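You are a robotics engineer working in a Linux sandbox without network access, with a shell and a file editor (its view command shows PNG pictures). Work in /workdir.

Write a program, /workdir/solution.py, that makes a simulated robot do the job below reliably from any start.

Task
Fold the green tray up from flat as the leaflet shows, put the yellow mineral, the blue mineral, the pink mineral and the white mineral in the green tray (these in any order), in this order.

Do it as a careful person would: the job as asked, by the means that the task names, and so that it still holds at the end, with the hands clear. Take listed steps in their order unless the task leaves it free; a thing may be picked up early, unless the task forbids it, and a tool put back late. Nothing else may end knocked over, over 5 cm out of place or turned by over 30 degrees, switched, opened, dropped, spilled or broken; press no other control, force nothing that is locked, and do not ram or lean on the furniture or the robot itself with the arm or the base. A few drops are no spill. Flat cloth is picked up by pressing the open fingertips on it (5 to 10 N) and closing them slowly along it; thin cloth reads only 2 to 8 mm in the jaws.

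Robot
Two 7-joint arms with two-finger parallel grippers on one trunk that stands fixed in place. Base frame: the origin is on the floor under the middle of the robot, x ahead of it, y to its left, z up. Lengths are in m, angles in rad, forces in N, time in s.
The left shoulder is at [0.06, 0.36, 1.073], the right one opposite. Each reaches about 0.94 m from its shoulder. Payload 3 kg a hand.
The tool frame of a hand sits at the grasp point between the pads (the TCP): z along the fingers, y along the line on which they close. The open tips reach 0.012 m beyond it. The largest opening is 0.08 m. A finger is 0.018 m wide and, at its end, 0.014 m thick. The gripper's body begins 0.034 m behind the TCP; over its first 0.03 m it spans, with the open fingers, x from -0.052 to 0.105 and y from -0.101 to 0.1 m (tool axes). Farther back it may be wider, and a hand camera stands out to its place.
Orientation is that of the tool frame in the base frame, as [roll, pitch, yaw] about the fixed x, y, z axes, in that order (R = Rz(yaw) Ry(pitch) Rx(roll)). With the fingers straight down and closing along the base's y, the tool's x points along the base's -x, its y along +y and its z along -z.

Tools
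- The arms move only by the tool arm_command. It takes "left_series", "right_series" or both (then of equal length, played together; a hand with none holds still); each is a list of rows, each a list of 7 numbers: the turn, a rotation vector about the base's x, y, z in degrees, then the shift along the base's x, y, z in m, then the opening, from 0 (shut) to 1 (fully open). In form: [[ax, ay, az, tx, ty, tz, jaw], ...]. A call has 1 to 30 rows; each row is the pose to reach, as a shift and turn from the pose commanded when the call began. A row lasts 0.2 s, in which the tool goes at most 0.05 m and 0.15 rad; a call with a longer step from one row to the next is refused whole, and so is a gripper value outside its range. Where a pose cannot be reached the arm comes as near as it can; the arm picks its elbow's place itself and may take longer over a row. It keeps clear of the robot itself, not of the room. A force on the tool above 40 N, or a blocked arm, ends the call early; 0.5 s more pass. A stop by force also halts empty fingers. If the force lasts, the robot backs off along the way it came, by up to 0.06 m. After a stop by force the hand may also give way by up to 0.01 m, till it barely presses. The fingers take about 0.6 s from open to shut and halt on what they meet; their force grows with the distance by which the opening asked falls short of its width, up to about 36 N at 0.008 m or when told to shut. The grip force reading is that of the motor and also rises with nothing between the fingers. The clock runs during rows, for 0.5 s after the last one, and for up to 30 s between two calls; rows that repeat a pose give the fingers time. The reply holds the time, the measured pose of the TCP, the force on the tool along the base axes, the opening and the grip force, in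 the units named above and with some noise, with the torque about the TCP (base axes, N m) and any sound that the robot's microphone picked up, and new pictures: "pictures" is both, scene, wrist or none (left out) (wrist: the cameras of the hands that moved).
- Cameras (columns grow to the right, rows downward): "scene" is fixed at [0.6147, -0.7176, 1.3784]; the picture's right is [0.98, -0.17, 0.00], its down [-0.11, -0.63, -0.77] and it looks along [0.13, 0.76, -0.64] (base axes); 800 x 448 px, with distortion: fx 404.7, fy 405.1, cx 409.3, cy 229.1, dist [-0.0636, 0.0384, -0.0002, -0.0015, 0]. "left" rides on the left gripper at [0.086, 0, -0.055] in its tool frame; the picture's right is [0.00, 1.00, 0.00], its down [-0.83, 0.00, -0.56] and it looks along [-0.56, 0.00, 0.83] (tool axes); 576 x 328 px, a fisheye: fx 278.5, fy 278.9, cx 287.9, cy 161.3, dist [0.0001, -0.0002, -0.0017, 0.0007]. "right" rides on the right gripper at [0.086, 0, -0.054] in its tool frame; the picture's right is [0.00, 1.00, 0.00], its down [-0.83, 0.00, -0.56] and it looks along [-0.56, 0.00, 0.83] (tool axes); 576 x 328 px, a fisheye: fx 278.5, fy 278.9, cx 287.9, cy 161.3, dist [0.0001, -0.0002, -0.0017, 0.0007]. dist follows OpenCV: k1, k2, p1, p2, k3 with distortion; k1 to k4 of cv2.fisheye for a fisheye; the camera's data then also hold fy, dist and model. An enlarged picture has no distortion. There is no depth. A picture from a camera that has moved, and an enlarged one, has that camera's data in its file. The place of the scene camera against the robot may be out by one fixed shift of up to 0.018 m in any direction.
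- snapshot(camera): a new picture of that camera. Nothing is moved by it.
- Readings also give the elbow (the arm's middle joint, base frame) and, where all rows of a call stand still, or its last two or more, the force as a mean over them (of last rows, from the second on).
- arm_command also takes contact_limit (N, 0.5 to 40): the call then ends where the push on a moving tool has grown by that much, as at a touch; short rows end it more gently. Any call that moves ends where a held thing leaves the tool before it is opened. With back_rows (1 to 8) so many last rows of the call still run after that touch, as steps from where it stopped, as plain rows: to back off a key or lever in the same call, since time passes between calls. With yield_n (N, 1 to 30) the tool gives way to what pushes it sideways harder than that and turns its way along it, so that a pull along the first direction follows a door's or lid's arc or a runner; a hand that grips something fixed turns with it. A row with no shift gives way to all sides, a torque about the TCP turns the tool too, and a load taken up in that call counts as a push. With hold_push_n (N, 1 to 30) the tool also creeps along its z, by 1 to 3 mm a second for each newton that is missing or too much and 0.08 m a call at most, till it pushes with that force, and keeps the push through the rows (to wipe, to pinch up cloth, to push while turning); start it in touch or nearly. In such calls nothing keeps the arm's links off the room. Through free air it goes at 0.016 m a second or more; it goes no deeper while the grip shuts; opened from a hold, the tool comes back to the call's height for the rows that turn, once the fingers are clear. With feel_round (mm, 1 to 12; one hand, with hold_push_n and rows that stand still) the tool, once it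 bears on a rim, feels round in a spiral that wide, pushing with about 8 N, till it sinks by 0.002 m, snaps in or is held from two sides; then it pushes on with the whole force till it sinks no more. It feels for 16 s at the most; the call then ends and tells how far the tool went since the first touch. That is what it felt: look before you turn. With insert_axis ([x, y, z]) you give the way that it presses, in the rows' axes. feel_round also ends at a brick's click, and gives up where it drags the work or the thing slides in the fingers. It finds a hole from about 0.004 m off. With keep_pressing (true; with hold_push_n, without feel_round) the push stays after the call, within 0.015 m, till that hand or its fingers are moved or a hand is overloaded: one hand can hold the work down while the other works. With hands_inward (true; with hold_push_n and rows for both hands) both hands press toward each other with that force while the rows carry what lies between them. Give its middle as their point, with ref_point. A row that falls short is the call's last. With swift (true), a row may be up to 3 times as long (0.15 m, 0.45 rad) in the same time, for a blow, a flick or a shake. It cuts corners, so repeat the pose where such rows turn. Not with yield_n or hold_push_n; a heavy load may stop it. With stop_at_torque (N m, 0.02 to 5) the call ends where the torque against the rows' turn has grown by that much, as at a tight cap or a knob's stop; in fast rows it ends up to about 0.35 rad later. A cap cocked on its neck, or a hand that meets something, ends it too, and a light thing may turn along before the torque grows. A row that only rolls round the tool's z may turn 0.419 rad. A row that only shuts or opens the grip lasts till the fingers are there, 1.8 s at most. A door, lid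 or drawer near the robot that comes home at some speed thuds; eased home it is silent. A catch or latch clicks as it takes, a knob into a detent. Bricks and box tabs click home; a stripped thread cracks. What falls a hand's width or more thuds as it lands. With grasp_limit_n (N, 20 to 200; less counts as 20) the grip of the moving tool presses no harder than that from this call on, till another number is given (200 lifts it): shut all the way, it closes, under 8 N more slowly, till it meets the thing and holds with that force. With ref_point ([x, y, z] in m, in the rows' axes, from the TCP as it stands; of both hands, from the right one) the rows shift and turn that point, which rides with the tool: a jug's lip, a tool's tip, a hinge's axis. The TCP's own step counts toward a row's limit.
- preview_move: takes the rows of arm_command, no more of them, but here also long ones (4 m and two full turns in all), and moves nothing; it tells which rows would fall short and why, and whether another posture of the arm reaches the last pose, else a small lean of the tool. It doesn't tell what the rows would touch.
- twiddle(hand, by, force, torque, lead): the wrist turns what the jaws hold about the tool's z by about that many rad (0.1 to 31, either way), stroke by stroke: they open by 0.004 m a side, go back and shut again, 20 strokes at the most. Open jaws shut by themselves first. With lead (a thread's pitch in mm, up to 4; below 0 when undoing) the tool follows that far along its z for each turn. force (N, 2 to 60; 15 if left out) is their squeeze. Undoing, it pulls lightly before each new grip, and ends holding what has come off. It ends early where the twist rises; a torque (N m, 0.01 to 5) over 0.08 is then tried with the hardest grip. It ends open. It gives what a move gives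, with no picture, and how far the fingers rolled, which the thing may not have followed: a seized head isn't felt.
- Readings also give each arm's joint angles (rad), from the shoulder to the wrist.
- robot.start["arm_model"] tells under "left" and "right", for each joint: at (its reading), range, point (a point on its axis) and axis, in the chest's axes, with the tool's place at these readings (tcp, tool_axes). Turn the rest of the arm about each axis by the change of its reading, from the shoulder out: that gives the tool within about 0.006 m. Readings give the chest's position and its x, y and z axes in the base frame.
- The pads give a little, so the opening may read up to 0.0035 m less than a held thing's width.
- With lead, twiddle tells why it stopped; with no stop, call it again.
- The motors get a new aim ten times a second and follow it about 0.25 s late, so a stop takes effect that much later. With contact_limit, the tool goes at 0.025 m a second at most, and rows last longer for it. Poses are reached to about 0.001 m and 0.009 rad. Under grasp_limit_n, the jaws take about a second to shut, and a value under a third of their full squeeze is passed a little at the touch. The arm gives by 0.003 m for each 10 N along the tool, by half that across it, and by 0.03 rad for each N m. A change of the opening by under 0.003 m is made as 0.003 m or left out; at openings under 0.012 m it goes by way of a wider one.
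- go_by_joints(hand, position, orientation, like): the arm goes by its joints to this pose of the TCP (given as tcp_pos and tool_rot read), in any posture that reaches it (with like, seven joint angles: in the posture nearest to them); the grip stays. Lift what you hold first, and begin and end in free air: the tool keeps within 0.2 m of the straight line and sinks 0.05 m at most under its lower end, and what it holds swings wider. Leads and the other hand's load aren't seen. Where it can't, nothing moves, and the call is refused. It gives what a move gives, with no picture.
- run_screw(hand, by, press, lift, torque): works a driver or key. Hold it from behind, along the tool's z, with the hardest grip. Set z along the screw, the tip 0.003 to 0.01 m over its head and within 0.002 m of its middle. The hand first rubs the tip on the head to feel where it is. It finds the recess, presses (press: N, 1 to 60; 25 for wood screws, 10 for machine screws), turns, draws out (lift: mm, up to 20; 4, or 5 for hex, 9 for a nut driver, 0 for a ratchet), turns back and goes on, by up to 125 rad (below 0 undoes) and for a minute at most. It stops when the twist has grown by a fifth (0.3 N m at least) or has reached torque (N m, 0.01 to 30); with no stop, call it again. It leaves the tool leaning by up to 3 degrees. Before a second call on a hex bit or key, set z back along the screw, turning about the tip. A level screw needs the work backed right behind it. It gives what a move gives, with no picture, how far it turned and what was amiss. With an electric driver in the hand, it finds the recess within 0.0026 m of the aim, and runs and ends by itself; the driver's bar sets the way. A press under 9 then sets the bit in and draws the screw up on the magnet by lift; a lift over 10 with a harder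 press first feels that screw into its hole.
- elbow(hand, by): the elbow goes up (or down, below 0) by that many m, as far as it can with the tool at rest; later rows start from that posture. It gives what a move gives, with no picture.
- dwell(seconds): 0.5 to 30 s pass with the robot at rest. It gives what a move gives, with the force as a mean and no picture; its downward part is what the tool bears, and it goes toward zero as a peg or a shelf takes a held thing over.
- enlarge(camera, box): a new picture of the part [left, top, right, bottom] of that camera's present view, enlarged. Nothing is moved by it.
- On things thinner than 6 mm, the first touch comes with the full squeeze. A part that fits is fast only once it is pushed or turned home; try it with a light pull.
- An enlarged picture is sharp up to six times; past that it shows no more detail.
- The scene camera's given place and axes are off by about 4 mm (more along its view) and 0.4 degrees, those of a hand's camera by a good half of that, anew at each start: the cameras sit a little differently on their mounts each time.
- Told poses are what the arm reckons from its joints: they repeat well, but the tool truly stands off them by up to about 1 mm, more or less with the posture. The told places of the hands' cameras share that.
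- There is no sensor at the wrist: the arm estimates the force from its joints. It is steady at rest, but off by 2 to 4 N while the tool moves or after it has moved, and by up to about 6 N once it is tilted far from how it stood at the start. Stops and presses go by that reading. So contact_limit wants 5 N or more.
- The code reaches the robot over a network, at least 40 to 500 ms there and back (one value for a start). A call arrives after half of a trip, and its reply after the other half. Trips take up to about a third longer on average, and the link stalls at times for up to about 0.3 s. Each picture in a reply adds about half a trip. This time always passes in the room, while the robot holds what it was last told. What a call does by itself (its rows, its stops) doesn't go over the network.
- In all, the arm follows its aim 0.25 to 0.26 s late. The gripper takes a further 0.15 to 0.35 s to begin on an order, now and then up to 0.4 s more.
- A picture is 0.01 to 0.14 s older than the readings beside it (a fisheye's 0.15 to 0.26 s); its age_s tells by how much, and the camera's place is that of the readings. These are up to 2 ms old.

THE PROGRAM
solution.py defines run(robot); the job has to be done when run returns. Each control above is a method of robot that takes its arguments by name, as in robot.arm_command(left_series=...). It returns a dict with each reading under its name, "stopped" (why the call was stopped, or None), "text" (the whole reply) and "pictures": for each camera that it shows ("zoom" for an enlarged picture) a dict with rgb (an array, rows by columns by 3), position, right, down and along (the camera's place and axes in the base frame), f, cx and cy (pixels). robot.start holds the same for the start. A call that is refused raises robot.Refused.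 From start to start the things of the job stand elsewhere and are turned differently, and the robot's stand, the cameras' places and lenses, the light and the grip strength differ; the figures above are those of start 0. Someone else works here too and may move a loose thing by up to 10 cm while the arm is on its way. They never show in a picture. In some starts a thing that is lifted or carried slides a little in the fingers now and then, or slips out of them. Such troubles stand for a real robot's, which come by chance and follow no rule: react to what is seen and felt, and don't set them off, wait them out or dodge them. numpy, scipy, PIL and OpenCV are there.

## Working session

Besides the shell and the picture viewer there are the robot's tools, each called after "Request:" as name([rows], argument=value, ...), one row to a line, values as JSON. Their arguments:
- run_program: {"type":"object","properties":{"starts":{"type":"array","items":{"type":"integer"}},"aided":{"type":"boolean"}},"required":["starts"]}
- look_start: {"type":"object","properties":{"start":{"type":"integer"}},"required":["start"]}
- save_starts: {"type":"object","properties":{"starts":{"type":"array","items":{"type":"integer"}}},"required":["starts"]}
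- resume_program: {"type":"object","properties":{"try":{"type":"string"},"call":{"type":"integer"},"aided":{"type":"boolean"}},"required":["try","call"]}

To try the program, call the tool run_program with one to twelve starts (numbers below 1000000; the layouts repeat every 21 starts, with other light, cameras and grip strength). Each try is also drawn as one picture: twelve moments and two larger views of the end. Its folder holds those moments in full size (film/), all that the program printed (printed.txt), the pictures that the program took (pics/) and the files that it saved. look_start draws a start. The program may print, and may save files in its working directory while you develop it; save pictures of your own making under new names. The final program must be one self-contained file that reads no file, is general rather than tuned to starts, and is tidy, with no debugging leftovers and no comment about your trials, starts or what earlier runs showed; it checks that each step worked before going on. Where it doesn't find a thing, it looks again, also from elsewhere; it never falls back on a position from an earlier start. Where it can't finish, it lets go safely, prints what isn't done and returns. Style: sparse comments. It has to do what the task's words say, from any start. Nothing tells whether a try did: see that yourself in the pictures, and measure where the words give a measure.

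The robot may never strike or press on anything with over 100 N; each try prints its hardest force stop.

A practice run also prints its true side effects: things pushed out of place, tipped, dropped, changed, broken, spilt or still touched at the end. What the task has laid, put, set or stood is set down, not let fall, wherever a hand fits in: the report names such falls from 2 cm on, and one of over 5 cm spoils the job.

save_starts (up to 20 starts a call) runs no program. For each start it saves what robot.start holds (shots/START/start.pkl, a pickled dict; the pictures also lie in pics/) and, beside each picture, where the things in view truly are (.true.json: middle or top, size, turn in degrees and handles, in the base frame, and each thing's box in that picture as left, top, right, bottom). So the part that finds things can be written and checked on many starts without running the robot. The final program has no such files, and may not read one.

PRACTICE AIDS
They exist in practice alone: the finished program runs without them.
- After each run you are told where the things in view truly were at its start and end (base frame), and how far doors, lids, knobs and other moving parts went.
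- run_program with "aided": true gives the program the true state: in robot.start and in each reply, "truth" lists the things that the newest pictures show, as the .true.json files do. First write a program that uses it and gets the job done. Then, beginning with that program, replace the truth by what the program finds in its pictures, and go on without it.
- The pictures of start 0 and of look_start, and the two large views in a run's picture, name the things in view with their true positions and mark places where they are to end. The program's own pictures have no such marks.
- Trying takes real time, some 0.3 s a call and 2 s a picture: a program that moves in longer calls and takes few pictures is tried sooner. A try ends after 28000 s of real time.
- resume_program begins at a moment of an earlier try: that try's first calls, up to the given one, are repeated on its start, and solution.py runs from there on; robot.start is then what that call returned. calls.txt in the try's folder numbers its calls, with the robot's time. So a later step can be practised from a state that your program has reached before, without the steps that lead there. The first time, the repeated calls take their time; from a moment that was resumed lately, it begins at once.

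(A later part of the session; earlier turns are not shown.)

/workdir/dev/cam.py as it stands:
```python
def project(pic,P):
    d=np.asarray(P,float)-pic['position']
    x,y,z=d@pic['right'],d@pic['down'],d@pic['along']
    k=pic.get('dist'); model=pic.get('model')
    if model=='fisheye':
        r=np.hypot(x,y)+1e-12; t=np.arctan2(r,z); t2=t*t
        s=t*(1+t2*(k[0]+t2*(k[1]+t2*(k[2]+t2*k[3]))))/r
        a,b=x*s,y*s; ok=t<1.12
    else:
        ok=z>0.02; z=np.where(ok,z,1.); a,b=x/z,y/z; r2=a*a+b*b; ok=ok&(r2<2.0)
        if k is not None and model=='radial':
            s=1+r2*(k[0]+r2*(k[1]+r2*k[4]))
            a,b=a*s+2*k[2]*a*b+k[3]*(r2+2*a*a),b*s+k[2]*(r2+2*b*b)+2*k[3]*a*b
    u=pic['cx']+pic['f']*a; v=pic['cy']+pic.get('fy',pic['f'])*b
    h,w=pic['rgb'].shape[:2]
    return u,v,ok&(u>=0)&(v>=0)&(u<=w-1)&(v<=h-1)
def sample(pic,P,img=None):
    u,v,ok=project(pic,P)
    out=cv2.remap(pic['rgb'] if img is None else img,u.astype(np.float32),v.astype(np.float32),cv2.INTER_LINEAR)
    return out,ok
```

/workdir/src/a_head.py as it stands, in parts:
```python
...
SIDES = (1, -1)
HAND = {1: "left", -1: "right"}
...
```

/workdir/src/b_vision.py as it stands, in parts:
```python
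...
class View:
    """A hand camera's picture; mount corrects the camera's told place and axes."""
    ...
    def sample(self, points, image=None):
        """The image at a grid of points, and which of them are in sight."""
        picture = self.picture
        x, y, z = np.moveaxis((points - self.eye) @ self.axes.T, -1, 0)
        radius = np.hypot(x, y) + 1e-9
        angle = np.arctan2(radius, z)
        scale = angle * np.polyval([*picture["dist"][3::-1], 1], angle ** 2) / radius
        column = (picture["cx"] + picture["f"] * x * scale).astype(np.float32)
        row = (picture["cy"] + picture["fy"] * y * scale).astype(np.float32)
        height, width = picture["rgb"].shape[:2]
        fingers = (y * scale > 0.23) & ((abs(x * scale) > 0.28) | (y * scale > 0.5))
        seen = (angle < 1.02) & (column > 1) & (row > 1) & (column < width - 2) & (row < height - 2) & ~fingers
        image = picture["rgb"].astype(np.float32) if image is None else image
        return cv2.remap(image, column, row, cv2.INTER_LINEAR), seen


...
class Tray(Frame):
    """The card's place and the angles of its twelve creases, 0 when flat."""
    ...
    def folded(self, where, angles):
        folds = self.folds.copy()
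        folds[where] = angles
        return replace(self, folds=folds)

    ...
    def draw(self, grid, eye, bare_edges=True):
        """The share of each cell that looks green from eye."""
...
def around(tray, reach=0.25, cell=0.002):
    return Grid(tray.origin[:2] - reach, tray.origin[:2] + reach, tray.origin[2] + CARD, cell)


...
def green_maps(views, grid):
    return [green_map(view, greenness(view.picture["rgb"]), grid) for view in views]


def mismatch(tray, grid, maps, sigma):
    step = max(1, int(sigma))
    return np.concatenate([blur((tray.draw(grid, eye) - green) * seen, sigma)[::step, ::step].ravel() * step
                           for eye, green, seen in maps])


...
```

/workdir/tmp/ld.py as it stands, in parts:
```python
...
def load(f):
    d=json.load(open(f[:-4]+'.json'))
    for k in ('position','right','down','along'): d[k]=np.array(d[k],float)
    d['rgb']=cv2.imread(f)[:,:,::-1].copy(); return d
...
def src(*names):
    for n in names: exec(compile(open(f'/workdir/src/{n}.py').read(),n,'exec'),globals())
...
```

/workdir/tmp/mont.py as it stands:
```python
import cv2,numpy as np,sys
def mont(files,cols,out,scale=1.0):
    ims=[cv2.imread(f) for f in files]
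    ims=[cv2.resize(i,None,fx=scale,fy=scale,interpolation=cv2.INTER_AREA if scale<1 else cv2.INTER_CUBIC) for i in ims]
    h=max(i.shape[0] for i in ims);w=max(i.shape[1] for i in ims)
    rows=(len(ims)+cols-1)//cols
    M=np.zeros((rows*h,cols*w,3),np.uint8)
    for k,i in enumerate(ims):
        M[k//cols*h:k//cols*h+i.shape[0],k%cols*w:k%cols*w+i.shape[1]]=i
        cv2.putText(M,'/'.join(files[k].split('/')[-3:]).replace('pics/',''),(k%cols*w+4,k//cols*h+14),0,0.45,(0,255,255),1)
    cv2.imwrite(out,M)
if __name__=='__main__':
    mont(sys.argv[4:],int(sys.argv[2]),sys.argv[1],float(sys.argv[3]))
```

View /workdir/runs/043_start2/film.png

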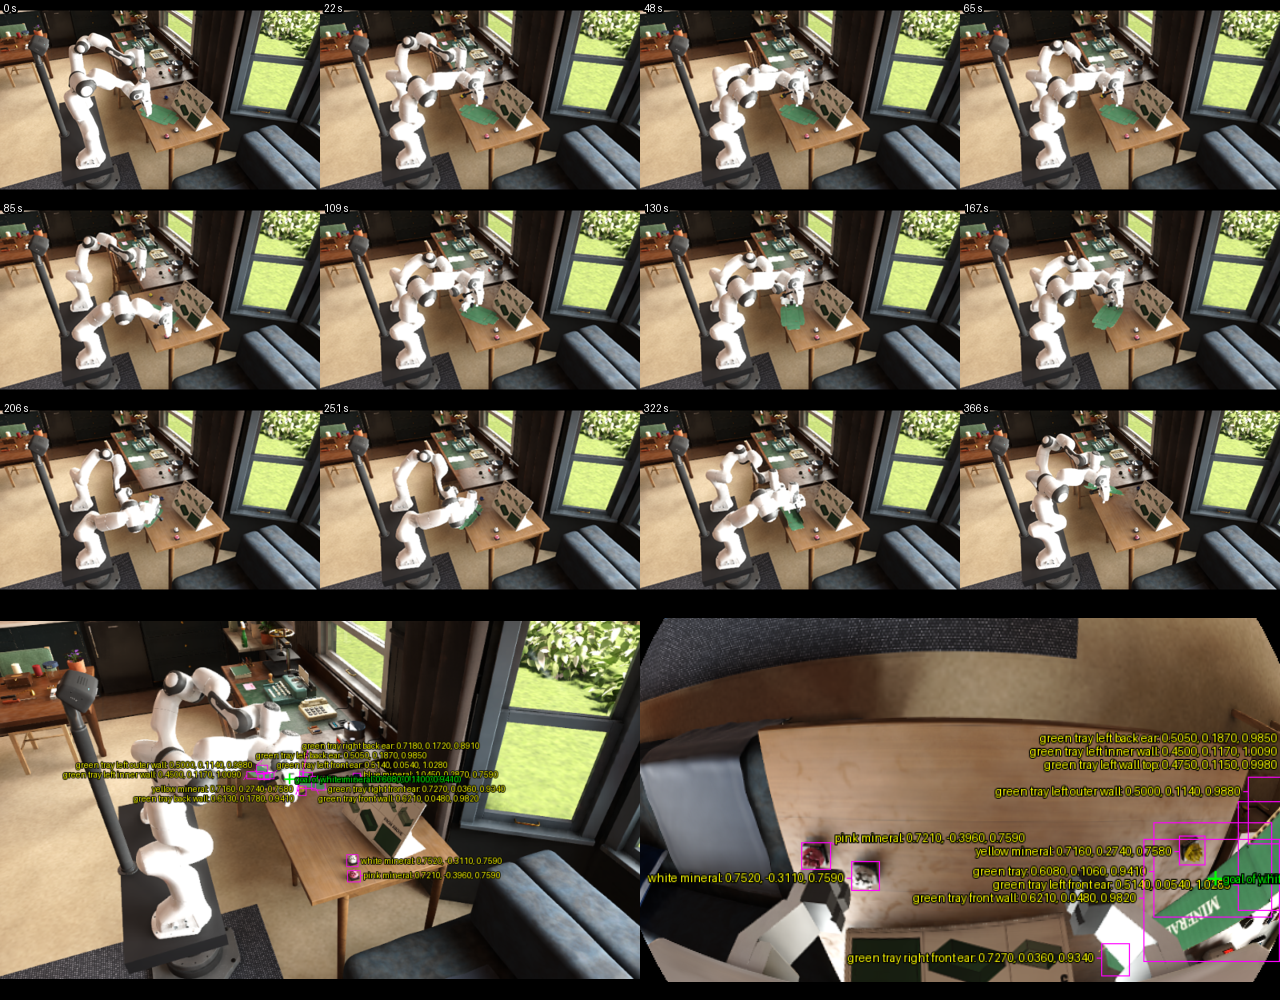

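```bash
cd /workdir && ./lg.py 043 63 124 | cut -c1-170; ls runs/043_start2/pics | tail -30 | tr '\n' ' '
```

```text
== 043_start2
 #63 t=176 L22 z=302.7 F=1,0,1 g=79.5 R22 z=303.1 F=0,-0,1 g=79.8 | 0 0 0 - - 0 0 0 0 0 0 0 @0.585,-0.016,-49 t0 
LOOK views=2 cpu=0.5 0.5832,-0.0172,-49.1 est 0 0 0 0 0 0 0 0 0 0 0 0
 err -1.8,-1.2,-0.1 true 0 0 0 - - 0 0 0 0 0 0 0 y(0.715,0.271|3 t0) b(0.801,0.171|5 t0) p(0.717,-0.395|4 t0) w(0.749,-0.307|5 t0)
STEP crease the back wall after call 63 {}
 #64 t=180 L18 z=101.5 F=1,-0,-0 g=7.2 R18 z=134.2 F=1,0,-1 g=57.9 | 0 0 0 0 0 0 0 - - 0 0 0 @0.585,-0.016,-49 t0 
 #65 t=183 R9 z=15.4 F=1,-0,2 g=57.9 | 0 0 0 0 0 0 0 - - 0 0 0 @0.585,-0.016,-49 t0 
 #66 t=185 R5 z=3.9 F=-2,-1,18 g=57.3 | 0 0 0 0 0 0 0 - - 0 0 0 @0.585,-0.016,-49 t0 
 #67 t=188 L10 z=-28.2 F=-1,1,1 g=7.2 | 0 0 0 0 0 0 0 - - 0 0 0 @0.585,-0.016,-49 t0 
 #68 t=194 L27 z=128.6 F=-1,0,-2 g=7.2 | 4 56 0 0 0 0 0 - - 0 0 0 @0.604,-0.037,-49 t57 
 #69 t=202 dwell | 4 56 0 0 0 0 0 - - 0 0 0 @0.604,-0.037,-49 t57 
 #70 t=206 L14 z=-28.4 F=-2,-2,-1 g=7.2 | 0 19 0 0 0 0 1 - - 3 0 0 @0.587,-0.018,-49 t19 
 #71 t=208 R8 z=54.7 F=1,-1,-1 g=54.9 | 0 24 0 0 0 0 1 - - 1 0 0 @0.585,-0.018,-48 t0 
 #72 t=213 L21 z=303.3 F=0,2,0 g=80.1 R21 z=303.6 F=1,0,-0 g=78.9 | 0 24 0 - - 0 1 0 0 1 0 0 @0.585,-0.018,-48 t0 
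LOOK views=2 cpu=0.6 0.5847,-0.0184,-47.9 est 0 27 0 0 0 0 0 0 0 0 0 0
 err -0.3,-0.4,0.1 true 0 24 0 - - 0 1 0 0 1 0 0 y(0.715,0.273|2 t0) b(0.801,0.173|4 t0) p(0.717,-0.393|5 t0) w(0.749,-0.307|5 t0)
STEP raise the front wall after call 72 {}
 #73 t=218 L18 z=101.9 F=-1,-1,-1 g=7.8 R18 z=132.9 F=0,-1,2 g=56.1 | 0 24 0 0 0 0 1 0 - 1 0 - @0.585,-0.018,-48 t0 
 #74 t=220 R9 z=16.4 F=-1,1,2 g=56.1 | 0 24 0 0 0 0 1 0 - 1 0 - @0.585,-0.018,-48 t0 
 #75 t=222 R6 z=3.3 F=-5,-5,24 g=56.4 | 0 24 0 0 0 0 1 0 - 1 0 - @0.586,-0.018,-48 t0 
 #76 t=225 L11 z=-28.6 F=-1,1,-1 g=7.8 | 0 24 0 0 0 0 1 0 - 1 0 - @0.586,-0.018,-48 t0 
 #77 t=230 L26 z=-5.6 F=1,1,1 g=7.8 | 33 24 0 0 0 0 1 0 - 1 0 - @0.586,-0.018,-48 t0 
 #78 t=232 R3 z=15.3 F=1,1,0 g=56.1 | 33 24 0 0 0 0 1 0 - 1 0 - @0.586,-0.018,-48 t0 
 #79 t=234 R10 z=3.6 F=-6,-4,24 g=55.5 | 33 24 - 0 0 0 1 0 - 1 0 0 @0.586,-0.017,-48 t0 
 #80 t=240 L26 z=22.2 F=-6,5,8 g=7.8 | 142 24 -16 0 -16 0 0 - - 0 0 0 @0.587,-0.017,-48 t0 
 #81 t=251 dwell | 143 24 -20 0 -20 0 0 - - 0 0 0 @0.587,-0.018,-47 t0 
 #82 t=253 L9 z=28.8 F=-1,-3,2 g=7.8 | 85 24 -8 0 -8 0 0 0 - 0 0 - @0.587,-0.018,-47 t0 
 #83 t=254 L3 z=87.8 F=-1,-0,-2 g=7.8 R3 z=53.7 F=-1,0,-0 g=56.1 | 85 24 -8 0 -8 0 0 0 - 0 0 - @0.587,-0.018,-47 t0 
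 #84 t=259 L21 z=303.4 F=1,1,1 g=79.8 R21 z=303.4 F=-1,0,1 g=80.1 | 85 24 -8 - - 0 0 0 0 0 0 0 @0.587,-0.018,-47 t0 
 #85 t=261 go_by | 85 24 -8 - - 0 0 0 0 0 0 0 @0.587,-0.018,-47 t0 
LOOK views=2 cpu=0.6 0.5858,-0.0183,-47.5 est 83 26 0 0 0 0 0 0 0 0 0 0
 err -1.2,-0.3,-0.5 true 85 24 -8 - - 0 0 0 0 0 0 0 y(0.715,0.273|2 t0) b(0.801,0.173|4 t0) p(0.719,-0.393|4 t0) w(0.749,-0.307|5 t0)
STEP raise the back wall after call 85 {}
 #86 t=266 L18 z=133.5 F=1,1,-0 g=55.8 R18 z=135.1 F=1,-0,2 g=8.1 | 85 24 -8 0 -8 0 0 0 - 0 0 - @0.587,-0.018,-47 t0 
 #87 t=268 L9 z=15.8 F=0,2,0 g=55.8 | 85 24 -8 0 -8 0 0 0 - 0 0 - @0.587,-0.018,-47 t0 
 #88 t=270 L6 z=3.1 F=-1,4,21 g=55.8 | 85 24 -8 0 -8 0 0 0 - 0 0 - @0.587,-0.018,-47 t0 
 #89 t=272 R10 z=5.5 F=-0,-0,2 g=8.1 | 85 24 -8 0 -8 0 0 0 - 0 0 - @0.587,-0.018,-47 t0 
 #90 t=278 R27 z=22.4 F=2,-5,9 g=8.1 | 85 141 -8 -12 -8 -12 0 - - 0 0 0 @0.587,-0.018,-47 t0 
 #91 t=289 dwell | 85 142 -8 -18 -8 -18 0 - - 0 0 0 @0.587,-0.018,-48 t0 
 #92 t=292 R9 z=27.7 F=-1,1,-1 g=8.1 | 85 84 -8 -6 -8 -6 0 0 - 0 0 - @0.587,-0.018,-48 t0 
 #93 t=293 L3 z=53.8 F=1,1,-2 g=55.8 R3 z=88.1 F=1,0,-1 g=8.1 | 85 84 -8 -6 -8 -6 0 0 - 0 0 - @0.587,-0.018,-48 t0 
 #94 t=298 L21 z=303.3 F=-1,1,0 g=78.9 R21 z=303.5 F=0,0,0 g=80.1 | 85 84 -8 - - -6 0 0 0 0 0 0 @0.587,-0.018,-48 t0 
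LOOK views=2 cpu=0.5 0.5863,-0.0183,-47.5 est 84 84 0 0 0 0 0 0 0 0 0 0
 err -0.7,-0.3,0.5 true 85 84 -8 - - -6 0 0 0 0 0 0 y(0.715,0.273|2 t0) b(0.801,0.173|4 t0) p(0.719,-0.393|4 t0) w(0.749,-0.307|5 t0)
STEP set the tray square on the table after call 94 {}
 #95 t=303 L19 z=156.5 F=-1,2,1 g=31.8 | 85 84 -8 -6 -8 -6 0 0 - 0 0 - @0.587,-0.018,-48 t0 
 #96 t=304 L4 z=56.8 F=1,-1,1 g=31.8 | 85 84 -8 -6 -8 -6 0 0 - 0 0 - @0.587,-0.018,-48 t0 
 #97 t=305 L3 z=26.9 F=1,1,0 g=31.8 | 85 84 -8 -6 -8 -6 0 0 - 0 0 - @0.587,-0.018,-48 t0 
 #98 t=307 L3 z=26.9 F=1,1,0 g=3.0 | 84 84 -8 -6 -8 -6 0 0 - 0 0 - @0.587,-0.019,-48 t0 
 #99 t=310 L12 z=39.3 F=-2,2,-0 g=3.0 | 78 84 -8 -6 -8 -6 0 0 - 0 0 - @0.614,-0.041,0 t6 
 #100 t=311 L3 z=28.0 F=0,-1,0 g=3.0 | 83 84 -8 -6 -8 -6 0 0 - 0 0 - @0.615,-0.041,0 t0 
 #101 t=313 L3 z=28.0 F=-0,-0,-0 g=31.8 | 84 84 -8 -6 -8 -6 0 0 - 0 0 - @0.614,-0.040,0 t0 
 #102 t=314 L4 z=97.0 F=2,1,0 g=31.8 | 84 84 -8 -6 -8 -6 0 0 - 0 0 - @0.614,-0.040,0 t0 
 #103 t=318 L15 z=303.0 F=-1,0,-0 g=79.8 R15 z=302.0 F=0,-1,0 g=80.1 | - - -8 -6 -8 -6 0 0 0 0 0 0 @0.614,-0.040,0 t0 
LOOK views=2 cpu=0.7 0.6137,-0.0408,0.4 est 84 84 56 0 70 0 0 0 0 0 0 0
 err -0.3,-0.8,0.4 true - - -8 -6 -8 -6 0 0 0 0 0 0 y(0.713,0.271|5 t0) b(0.801,0.171|5 t0) p(0.717,-0.393|5 t0) w(0.749,-0.309|4 t0)
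STEP fold the left ears in after call 103 {}
 #104 t=322 L13 z=129.9 F=0,-0,-1 g=0.0 R13 z=132.9 F=-0,-1,1 g=69.0 | 84 84 -8 - -8 -6 0 0 - 0 0 0 @0.614,-0.040,0 t0 
 #105 t=325 R10 z=15.5 F=1,-0,2 g=69.0 | 84 84 -8 - -8 -6 0 0 - 0 0 0 @0.614,-0.040,0 t0 
 #106 t=327 R6 z=2.8 F=-4,-6,22 g=68.4 | 84 84 -8 - -8 -6 0 0 - 0 0 0 @0.614,-0.040,0 t0 
 #107 t=328 L3 z=89.7 F=-1,1,-0 g=0.0 | 84 84 -8 - -8 -6 0 0 0 0 0 - @0.614,-0.040,0 t0 
 #108 t=329 L4 z=36.3 F=-2,1,24 g=0.0 | 81 84 -4 - -8 -6 0 0 0 0 0 - @0.615,-0.040,0 t0 
 #109 t=331 L24 z=35.4 F=-1,0,3 g=0.0 | 89 84 0 - -8 -6 0 0 0 0 0 - @0.618,-0.043,-1 t0 stopped in row 5 (left hand): passed its limit at 48 N (the readings are from afte
 #110 t=333 L3 z=35.4 F=0,1,3 g=15.0 | 86 84 -1 - -8 -6 0 0 0 0 0 - @0.615,-0.042,0 t0 
 #111 t=334 L5 z=86.8 F=6,-15,-17 g=14.1 | 86 82 -5 - -8 -5 0 0 0 5 4 - @0.615,-0.025,-2 t12 
 #112 t=337 R3 z=21.9 F=-1,-1,2 g=80.1 | 86 75 -3 - -8 -6 0 0 0 5 3 - @0.614,-0.020,-1 t12 
 #113 t=339 R5 z=62.2 F=0,0,0 g=80.1 | 86 74 -2 - -8 -5 0 0 0 4 3 - @0.614,-0.020,-1 t12 
 #114 t=343 L16 z=302.6 F=2,2,-1 g=80.1 R16 z=311.1 F=1,2,1 g=80.1 | 72 74 -4 -6 -8 -5 0 0 0 1 - - @0.669,0.188,86 t38 
 #115 t=346 L5 z=302.7 F=-0,2,-0 g=80.1 R5 z=303.0 F=2,1,0 g=80.1 | 72 74 -5 -6 -8 -5 0 0 0 1 - - @0.787,0.186,84 t39 
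 #116 t=348 L5 z=303.3 F=1,3,-0 g=80.1 R5 z=303.5 F=1,0,-1 g=80.1 | 72 74 -4 -6 -8 -5 0 0 0 1 - - @0.768,0.285,84 t39 
 #117 t=350 L9 z=303.1 F=-0,0,0 g=80.1 R9 z=303.3 F=-0,-0,1 g=80.1 | 72 74 -4 -6 -8 -5 0 0 0 1 - - @0.588,0.104,84 t39 
LOOK views=8 cpu=1.5 0.7114,0.2129,34.0 est 0 24 0 0 44 41 0 0 0 55 13 -11
 err 123.4,108.9,-50.0 true 72 74 -4 -6 -8 -5 0 0 0 1 - - y(0.713,0.269|6 t0) b(0.803,0.169|5 t0) p(0.719,-0.395|3 t0) w(0.747,-0.309|6 t0)
STEP move the yellow mineral aside after call 117 {}
 #118 t=353 L10 z=91.1 F=0,1,3 g=80.1 | 108 74 -5 -6 -19 -8 -2 0 0 11 - - @0.843,0.268,83 t18 
 #119 t=355 L3 z=91.1 F=0,1,3 g=80.1 | 108 74 -6 -6 -19 -8 -2 0 0 11 - - @0.843,0.268,82 t18 
 #120 t=356 L5 z=150.3 F=0,1,-0 g=80.1 | 86 74 -8 -6 -8 -6 -2 0 0 4 - - @0.837,0.269,81 t16 
 #121 t=359 L8 z=302.8 F=-0,-2,0 g=80.1 R8 z=303.0 F=-0,0,1 g=80.1 | 73 74 -3 -6 -8 -6 -2 0 0 1 - - @0.683,0.187,86 t32 
 #122 t=361 L6 z=302.1 F=-0,1,1 g=80.1 R6 z=302.1 F=0,0,-0 g=80.1 | 73 74 -3 -6 -8 -6 -2 0 0 1 - - @0.806,0.187,86 t31 
 #123 t=363 L5 z=303.4 F=-0,2,1 g=80.1 R5 z=303.7 F=1,0,0 g=80.1 | 73 74 -3 -6 -8 -6 -2 0 0 1 - - @0.787,0.287,87 t30 
 #124 t=366 L9 z=304.0 F=-0,1,-2 g=80.1 R9 z=303.5 F=1,-1,0 g=80.1 | 73 74 -3 -6 -8 -6 -2 0 0 1 - - @0.608,0.106,86 t30 

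150_left.json 150_left.png 150_right.json 150_right.png 151_left.json 151_left.png 151_right.json 151_right.png 152_left.json 152_left.png 152_right.json 152_right.png 153_left.json 153_left.png 156_left.json 156_left.png 156_right.json 156_right.png 157_left.json 157_left.png 157_right.json 157_right.png 159_left.json 159_left.png 159_right.json 159_right.png 160_left.json 160_left.png 160_right.json 160_right.png 
```

```bash
cd /workdir && sed -n '1,16p;100,108p' runs/043_start2/calls.txt | cut -c1-200; ls runs/043_start2/pics | grep png | tr '\n' ' '; cat runs/043_start2/pics/150_left.json | head -c 900; cat tmp/ld.py
```

```text
1 1.6 s arm_command
2 4.7 s go_by_joints
3 7.7 s go_by_joints
4 10.6 s arm_command
5 13.4 s arm_command
6 16.3 s arm_command
7 18.2 s arm_command
8 21.8 s arm_command
9 25.1 s arm_command
10 28.6 s arm_command
11 31.7 s arm_command
12 35.2 s arm_command
13 40.5 s arm_command
14 43.6 s arm_command
15 45.2 s arm_command
16 48.1 s arm_command
100 311.2 s arm_command
101 312.8 s arm_command
102 314.3 s arm_command
103 317.9 s arm_command
104 322.1 s arm_command
105 324.8 s arm_command
106 326.6 s arm_command
107 328.0 s arm_command
108 329.4 s arm_command
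000_left.png 000_right.png 000_scene.png 001_left.png 001_right.png 010_left.png 010_right.png 012_left.png 012_right.png 013_left.png 013_right.png 015_left.png 015_right.png 016_left.png 016_right.png 018_left.png 018_right.png 020_left.png 032_left.png 032_right.png 033_left.png 044_left.png 044_right.png 045_right.png 057_left.png 057_right.png 066_left.png 066_right.png 073_left.png 073_right.png 080_left.png 080_right.png 087_left.png 087_right.png 099_left.png 099_right.png 114_left.png 114_right.png 126_left.png 126_right.png 136_left.png 136_right.png 148_left.png 148_right.png 150_left.png 150_right.png 151_left.png 151_right.png 152_left.png 152_right.png 153_left.png 156_left.png 156_right.png 157_left.png 157_right.png 159_left.png 159_right.png 160_left.png 160_right.png {"position": [0.6297, 0.18, 1.1226], "right": [-0.0034, 1.0, 0.0016], "down": [0.9055, 0.0023, 0.4243], "along": [0.4243, 0.0029, -0.9055], "f": 278.5, "cx": 287.9, "cy": 161.3, "fy": 278.9, "dist": [0.0001, -0.0002, -0.0017, 0.0007], "model": "fisheye", "age_s": 0.244}import numpy as np, cv2, json, glob, sys
exec(open('/workdir/dev/cam.py').read())
def load(f):
    d=json.load(open(f[:-4]+'.json'))
    for k in ('position','right','down','along'): d[k]=np.array(d[k],float)
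    d['rgb']=cv2.imread(f)[:,:,::-1].copy(); return d
def truth_of(s):
    T={}
    for f in glob.glob(f'/workdir/shots/{s}/pics/*.true.json'):
        d=json.load(open(f))
        for t in (d if isinstance(d,list) else d.get('things',[])): T[t['name']]=t
    return T
def src(*names):
    for n in names: exec(compile(open(f'/workdir/src/{n}.py').read(),n,'exec'),globals())
np.set_printoptions(precision=2,suppress=True,linewidth=200)
```

```bash
cd /workdir && python3 tmp/mont.py tmp/m1.png 2 1.3 runs/043_start2/pics/148_left.png runs/043_start2/pics/148_right.png runs/043_start2/pics/136_left.png runs/043_start2/pics/136_right.png runs/043_start2/pics/150_left.png runs/043_start2/pics/150_right.png
```

```text
(no output)
```

View /workdir/tmp/m1.png

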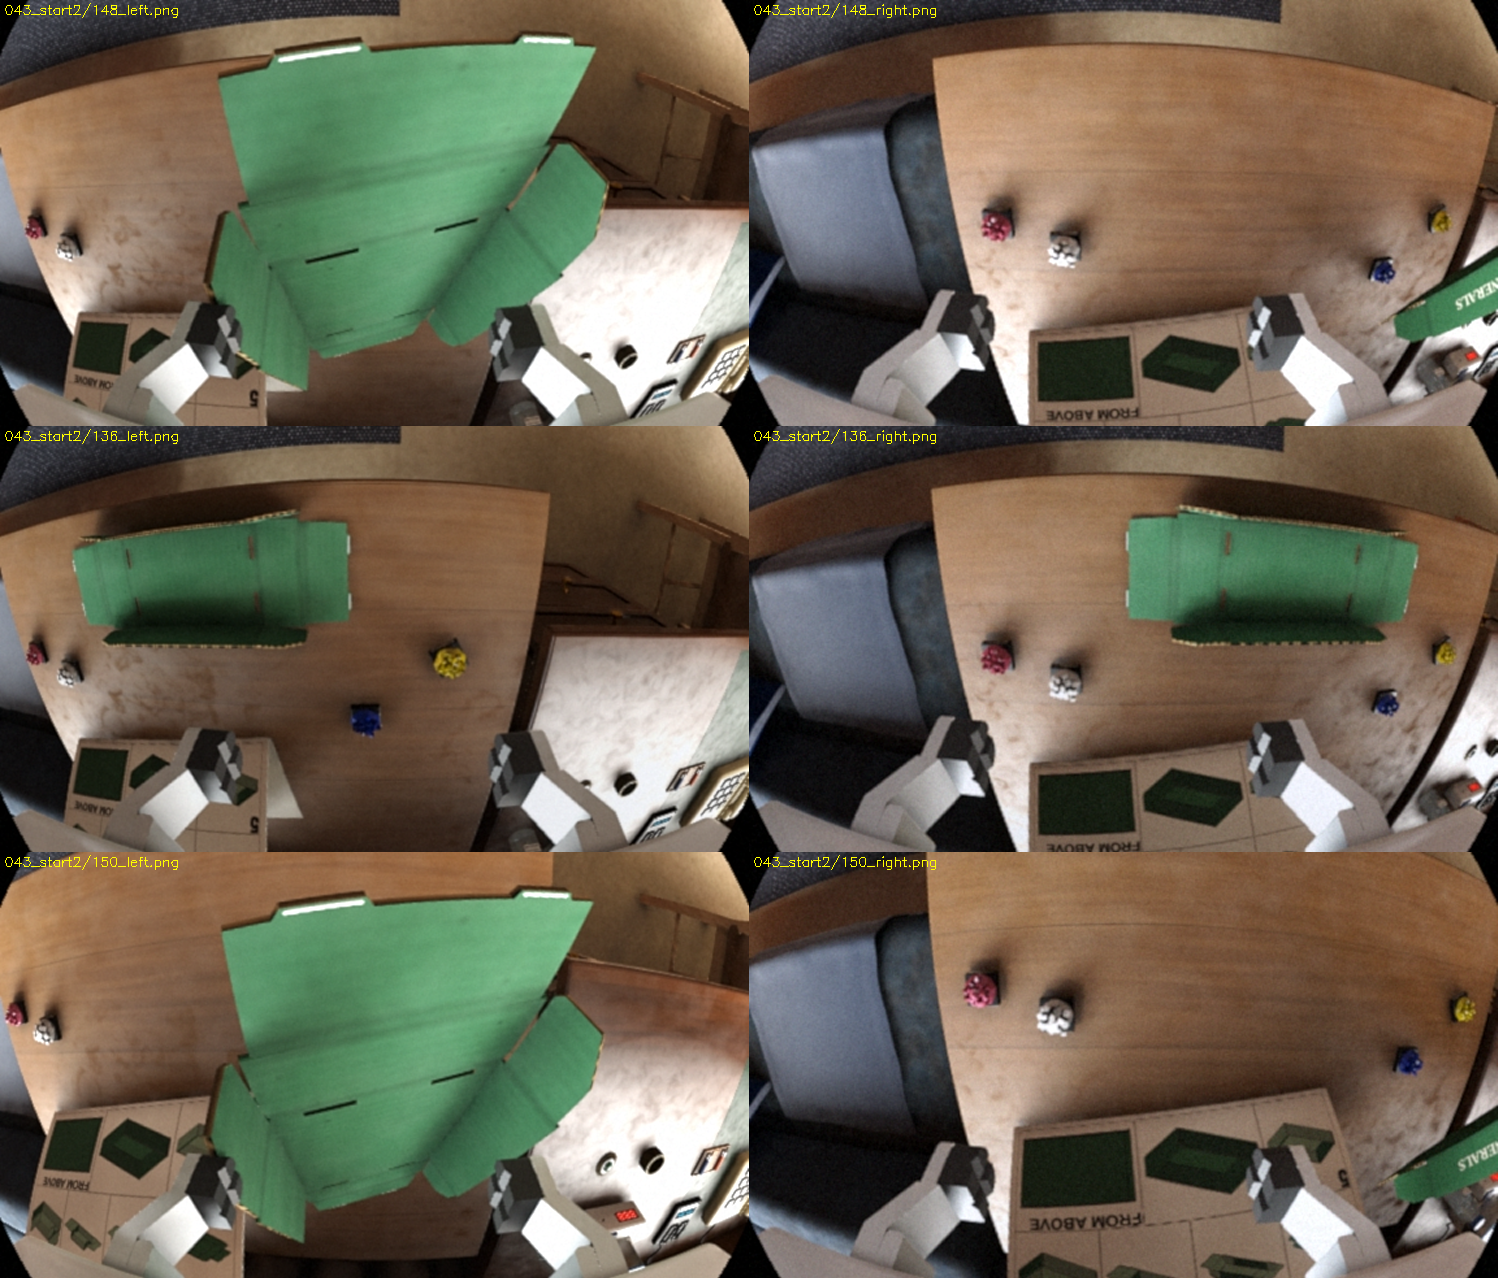

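```bash
cd /workdir && cat > tmp/e1.py <<'EOF'
exec(open('/workdir/tmp/ld.py').read()); src('a_head','b_vision','c_find')
import pickle
P,L,J=pickle.load(open('runs/043_start2/dump.pkl','rb'))
l=[l for l in L if l['call']==103][0]
views=[View(load(f'runs/043_start2/pics/136_{HAND[s]}.png'),l['mounts'][s]) for s in SIDES]
T=Tray(np.array([0.6137,-0.0408,0.74]),0.4,np.array([84,84,-8,-6,-8,-6,0,0,0,0,0,0.]))
grid=around(T); maps=green_maps(views,grid)
for k in (0,1,2,3,4,5):
    A=(70,75,80,84,88,92) if k<2 else (-20,-14,-8,-4,0,8,25,50,72,92,110)
    print(k,[(a,round(np.sum(mismatch(T.folded(k,a),grid,maps,1)**2),1)) for a in A])
im=np.hstack([np.dstack([T.draw(grid,e)*255,g*255,g*255]) for e,g,s in maps]).astype(np.uint8)
cv2.imwrite('tmp/m1.png',cv2.resize(im[60:190],None,fx=3,fy=3,interpolation=cv2.INTER_NEAREST))
EOF
python3 tmp/e1.py | sed 's/np.float32//g'
```

```text
0 [(70, (991.6)), (75, (598.9)), (80, (283.7)), (84, (195.6)), (88, (325.9)), (92, (430.2))]
1 [(70, (766.6)), (75, (550.8)), (80, (320.4)), (84, (195.6)), (88, (218.0)), (92, (390.6))]
2 [(-20, (249.1)), (-14, (216.4)), (-8, (195.6)), (-4, (196.5)), (0, (212.2)), (8, (212.6)), (25, (216.9)), (50, (203.4)), (72, (208.7)), (92, (216.9)), (110, (214.3))]
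3 [(-20, (303.6)), (-14, (244.5)), (-8, (199.8)), (-4, (198.2)), (0, (211.3)), (8, (259.3)), (25, (318.8)), (50, (374.4)), (72, (370.0)), (92, (387.7)), (110, (393.0))]
4 [(-20, (242.1)), (-14, (214.6)), (-8, (195.6)), (-4, (198.6)), (0, (214.8)), (8, (214.2)), (25, (219.1)), (50, (210.7)), (72, (198.3)), (92, (218.5)), (110, (217.9))]
5 [(-20, (303.2)), (-14, (243.0)), (-8, (198.7)), (-4, (199.1)), (0, (214.1)), (8, (259.7)), (25, (324.7)), (50, (384.6)), (72, (388.4)), (92, (400.6)), (110, (405.5))]
```

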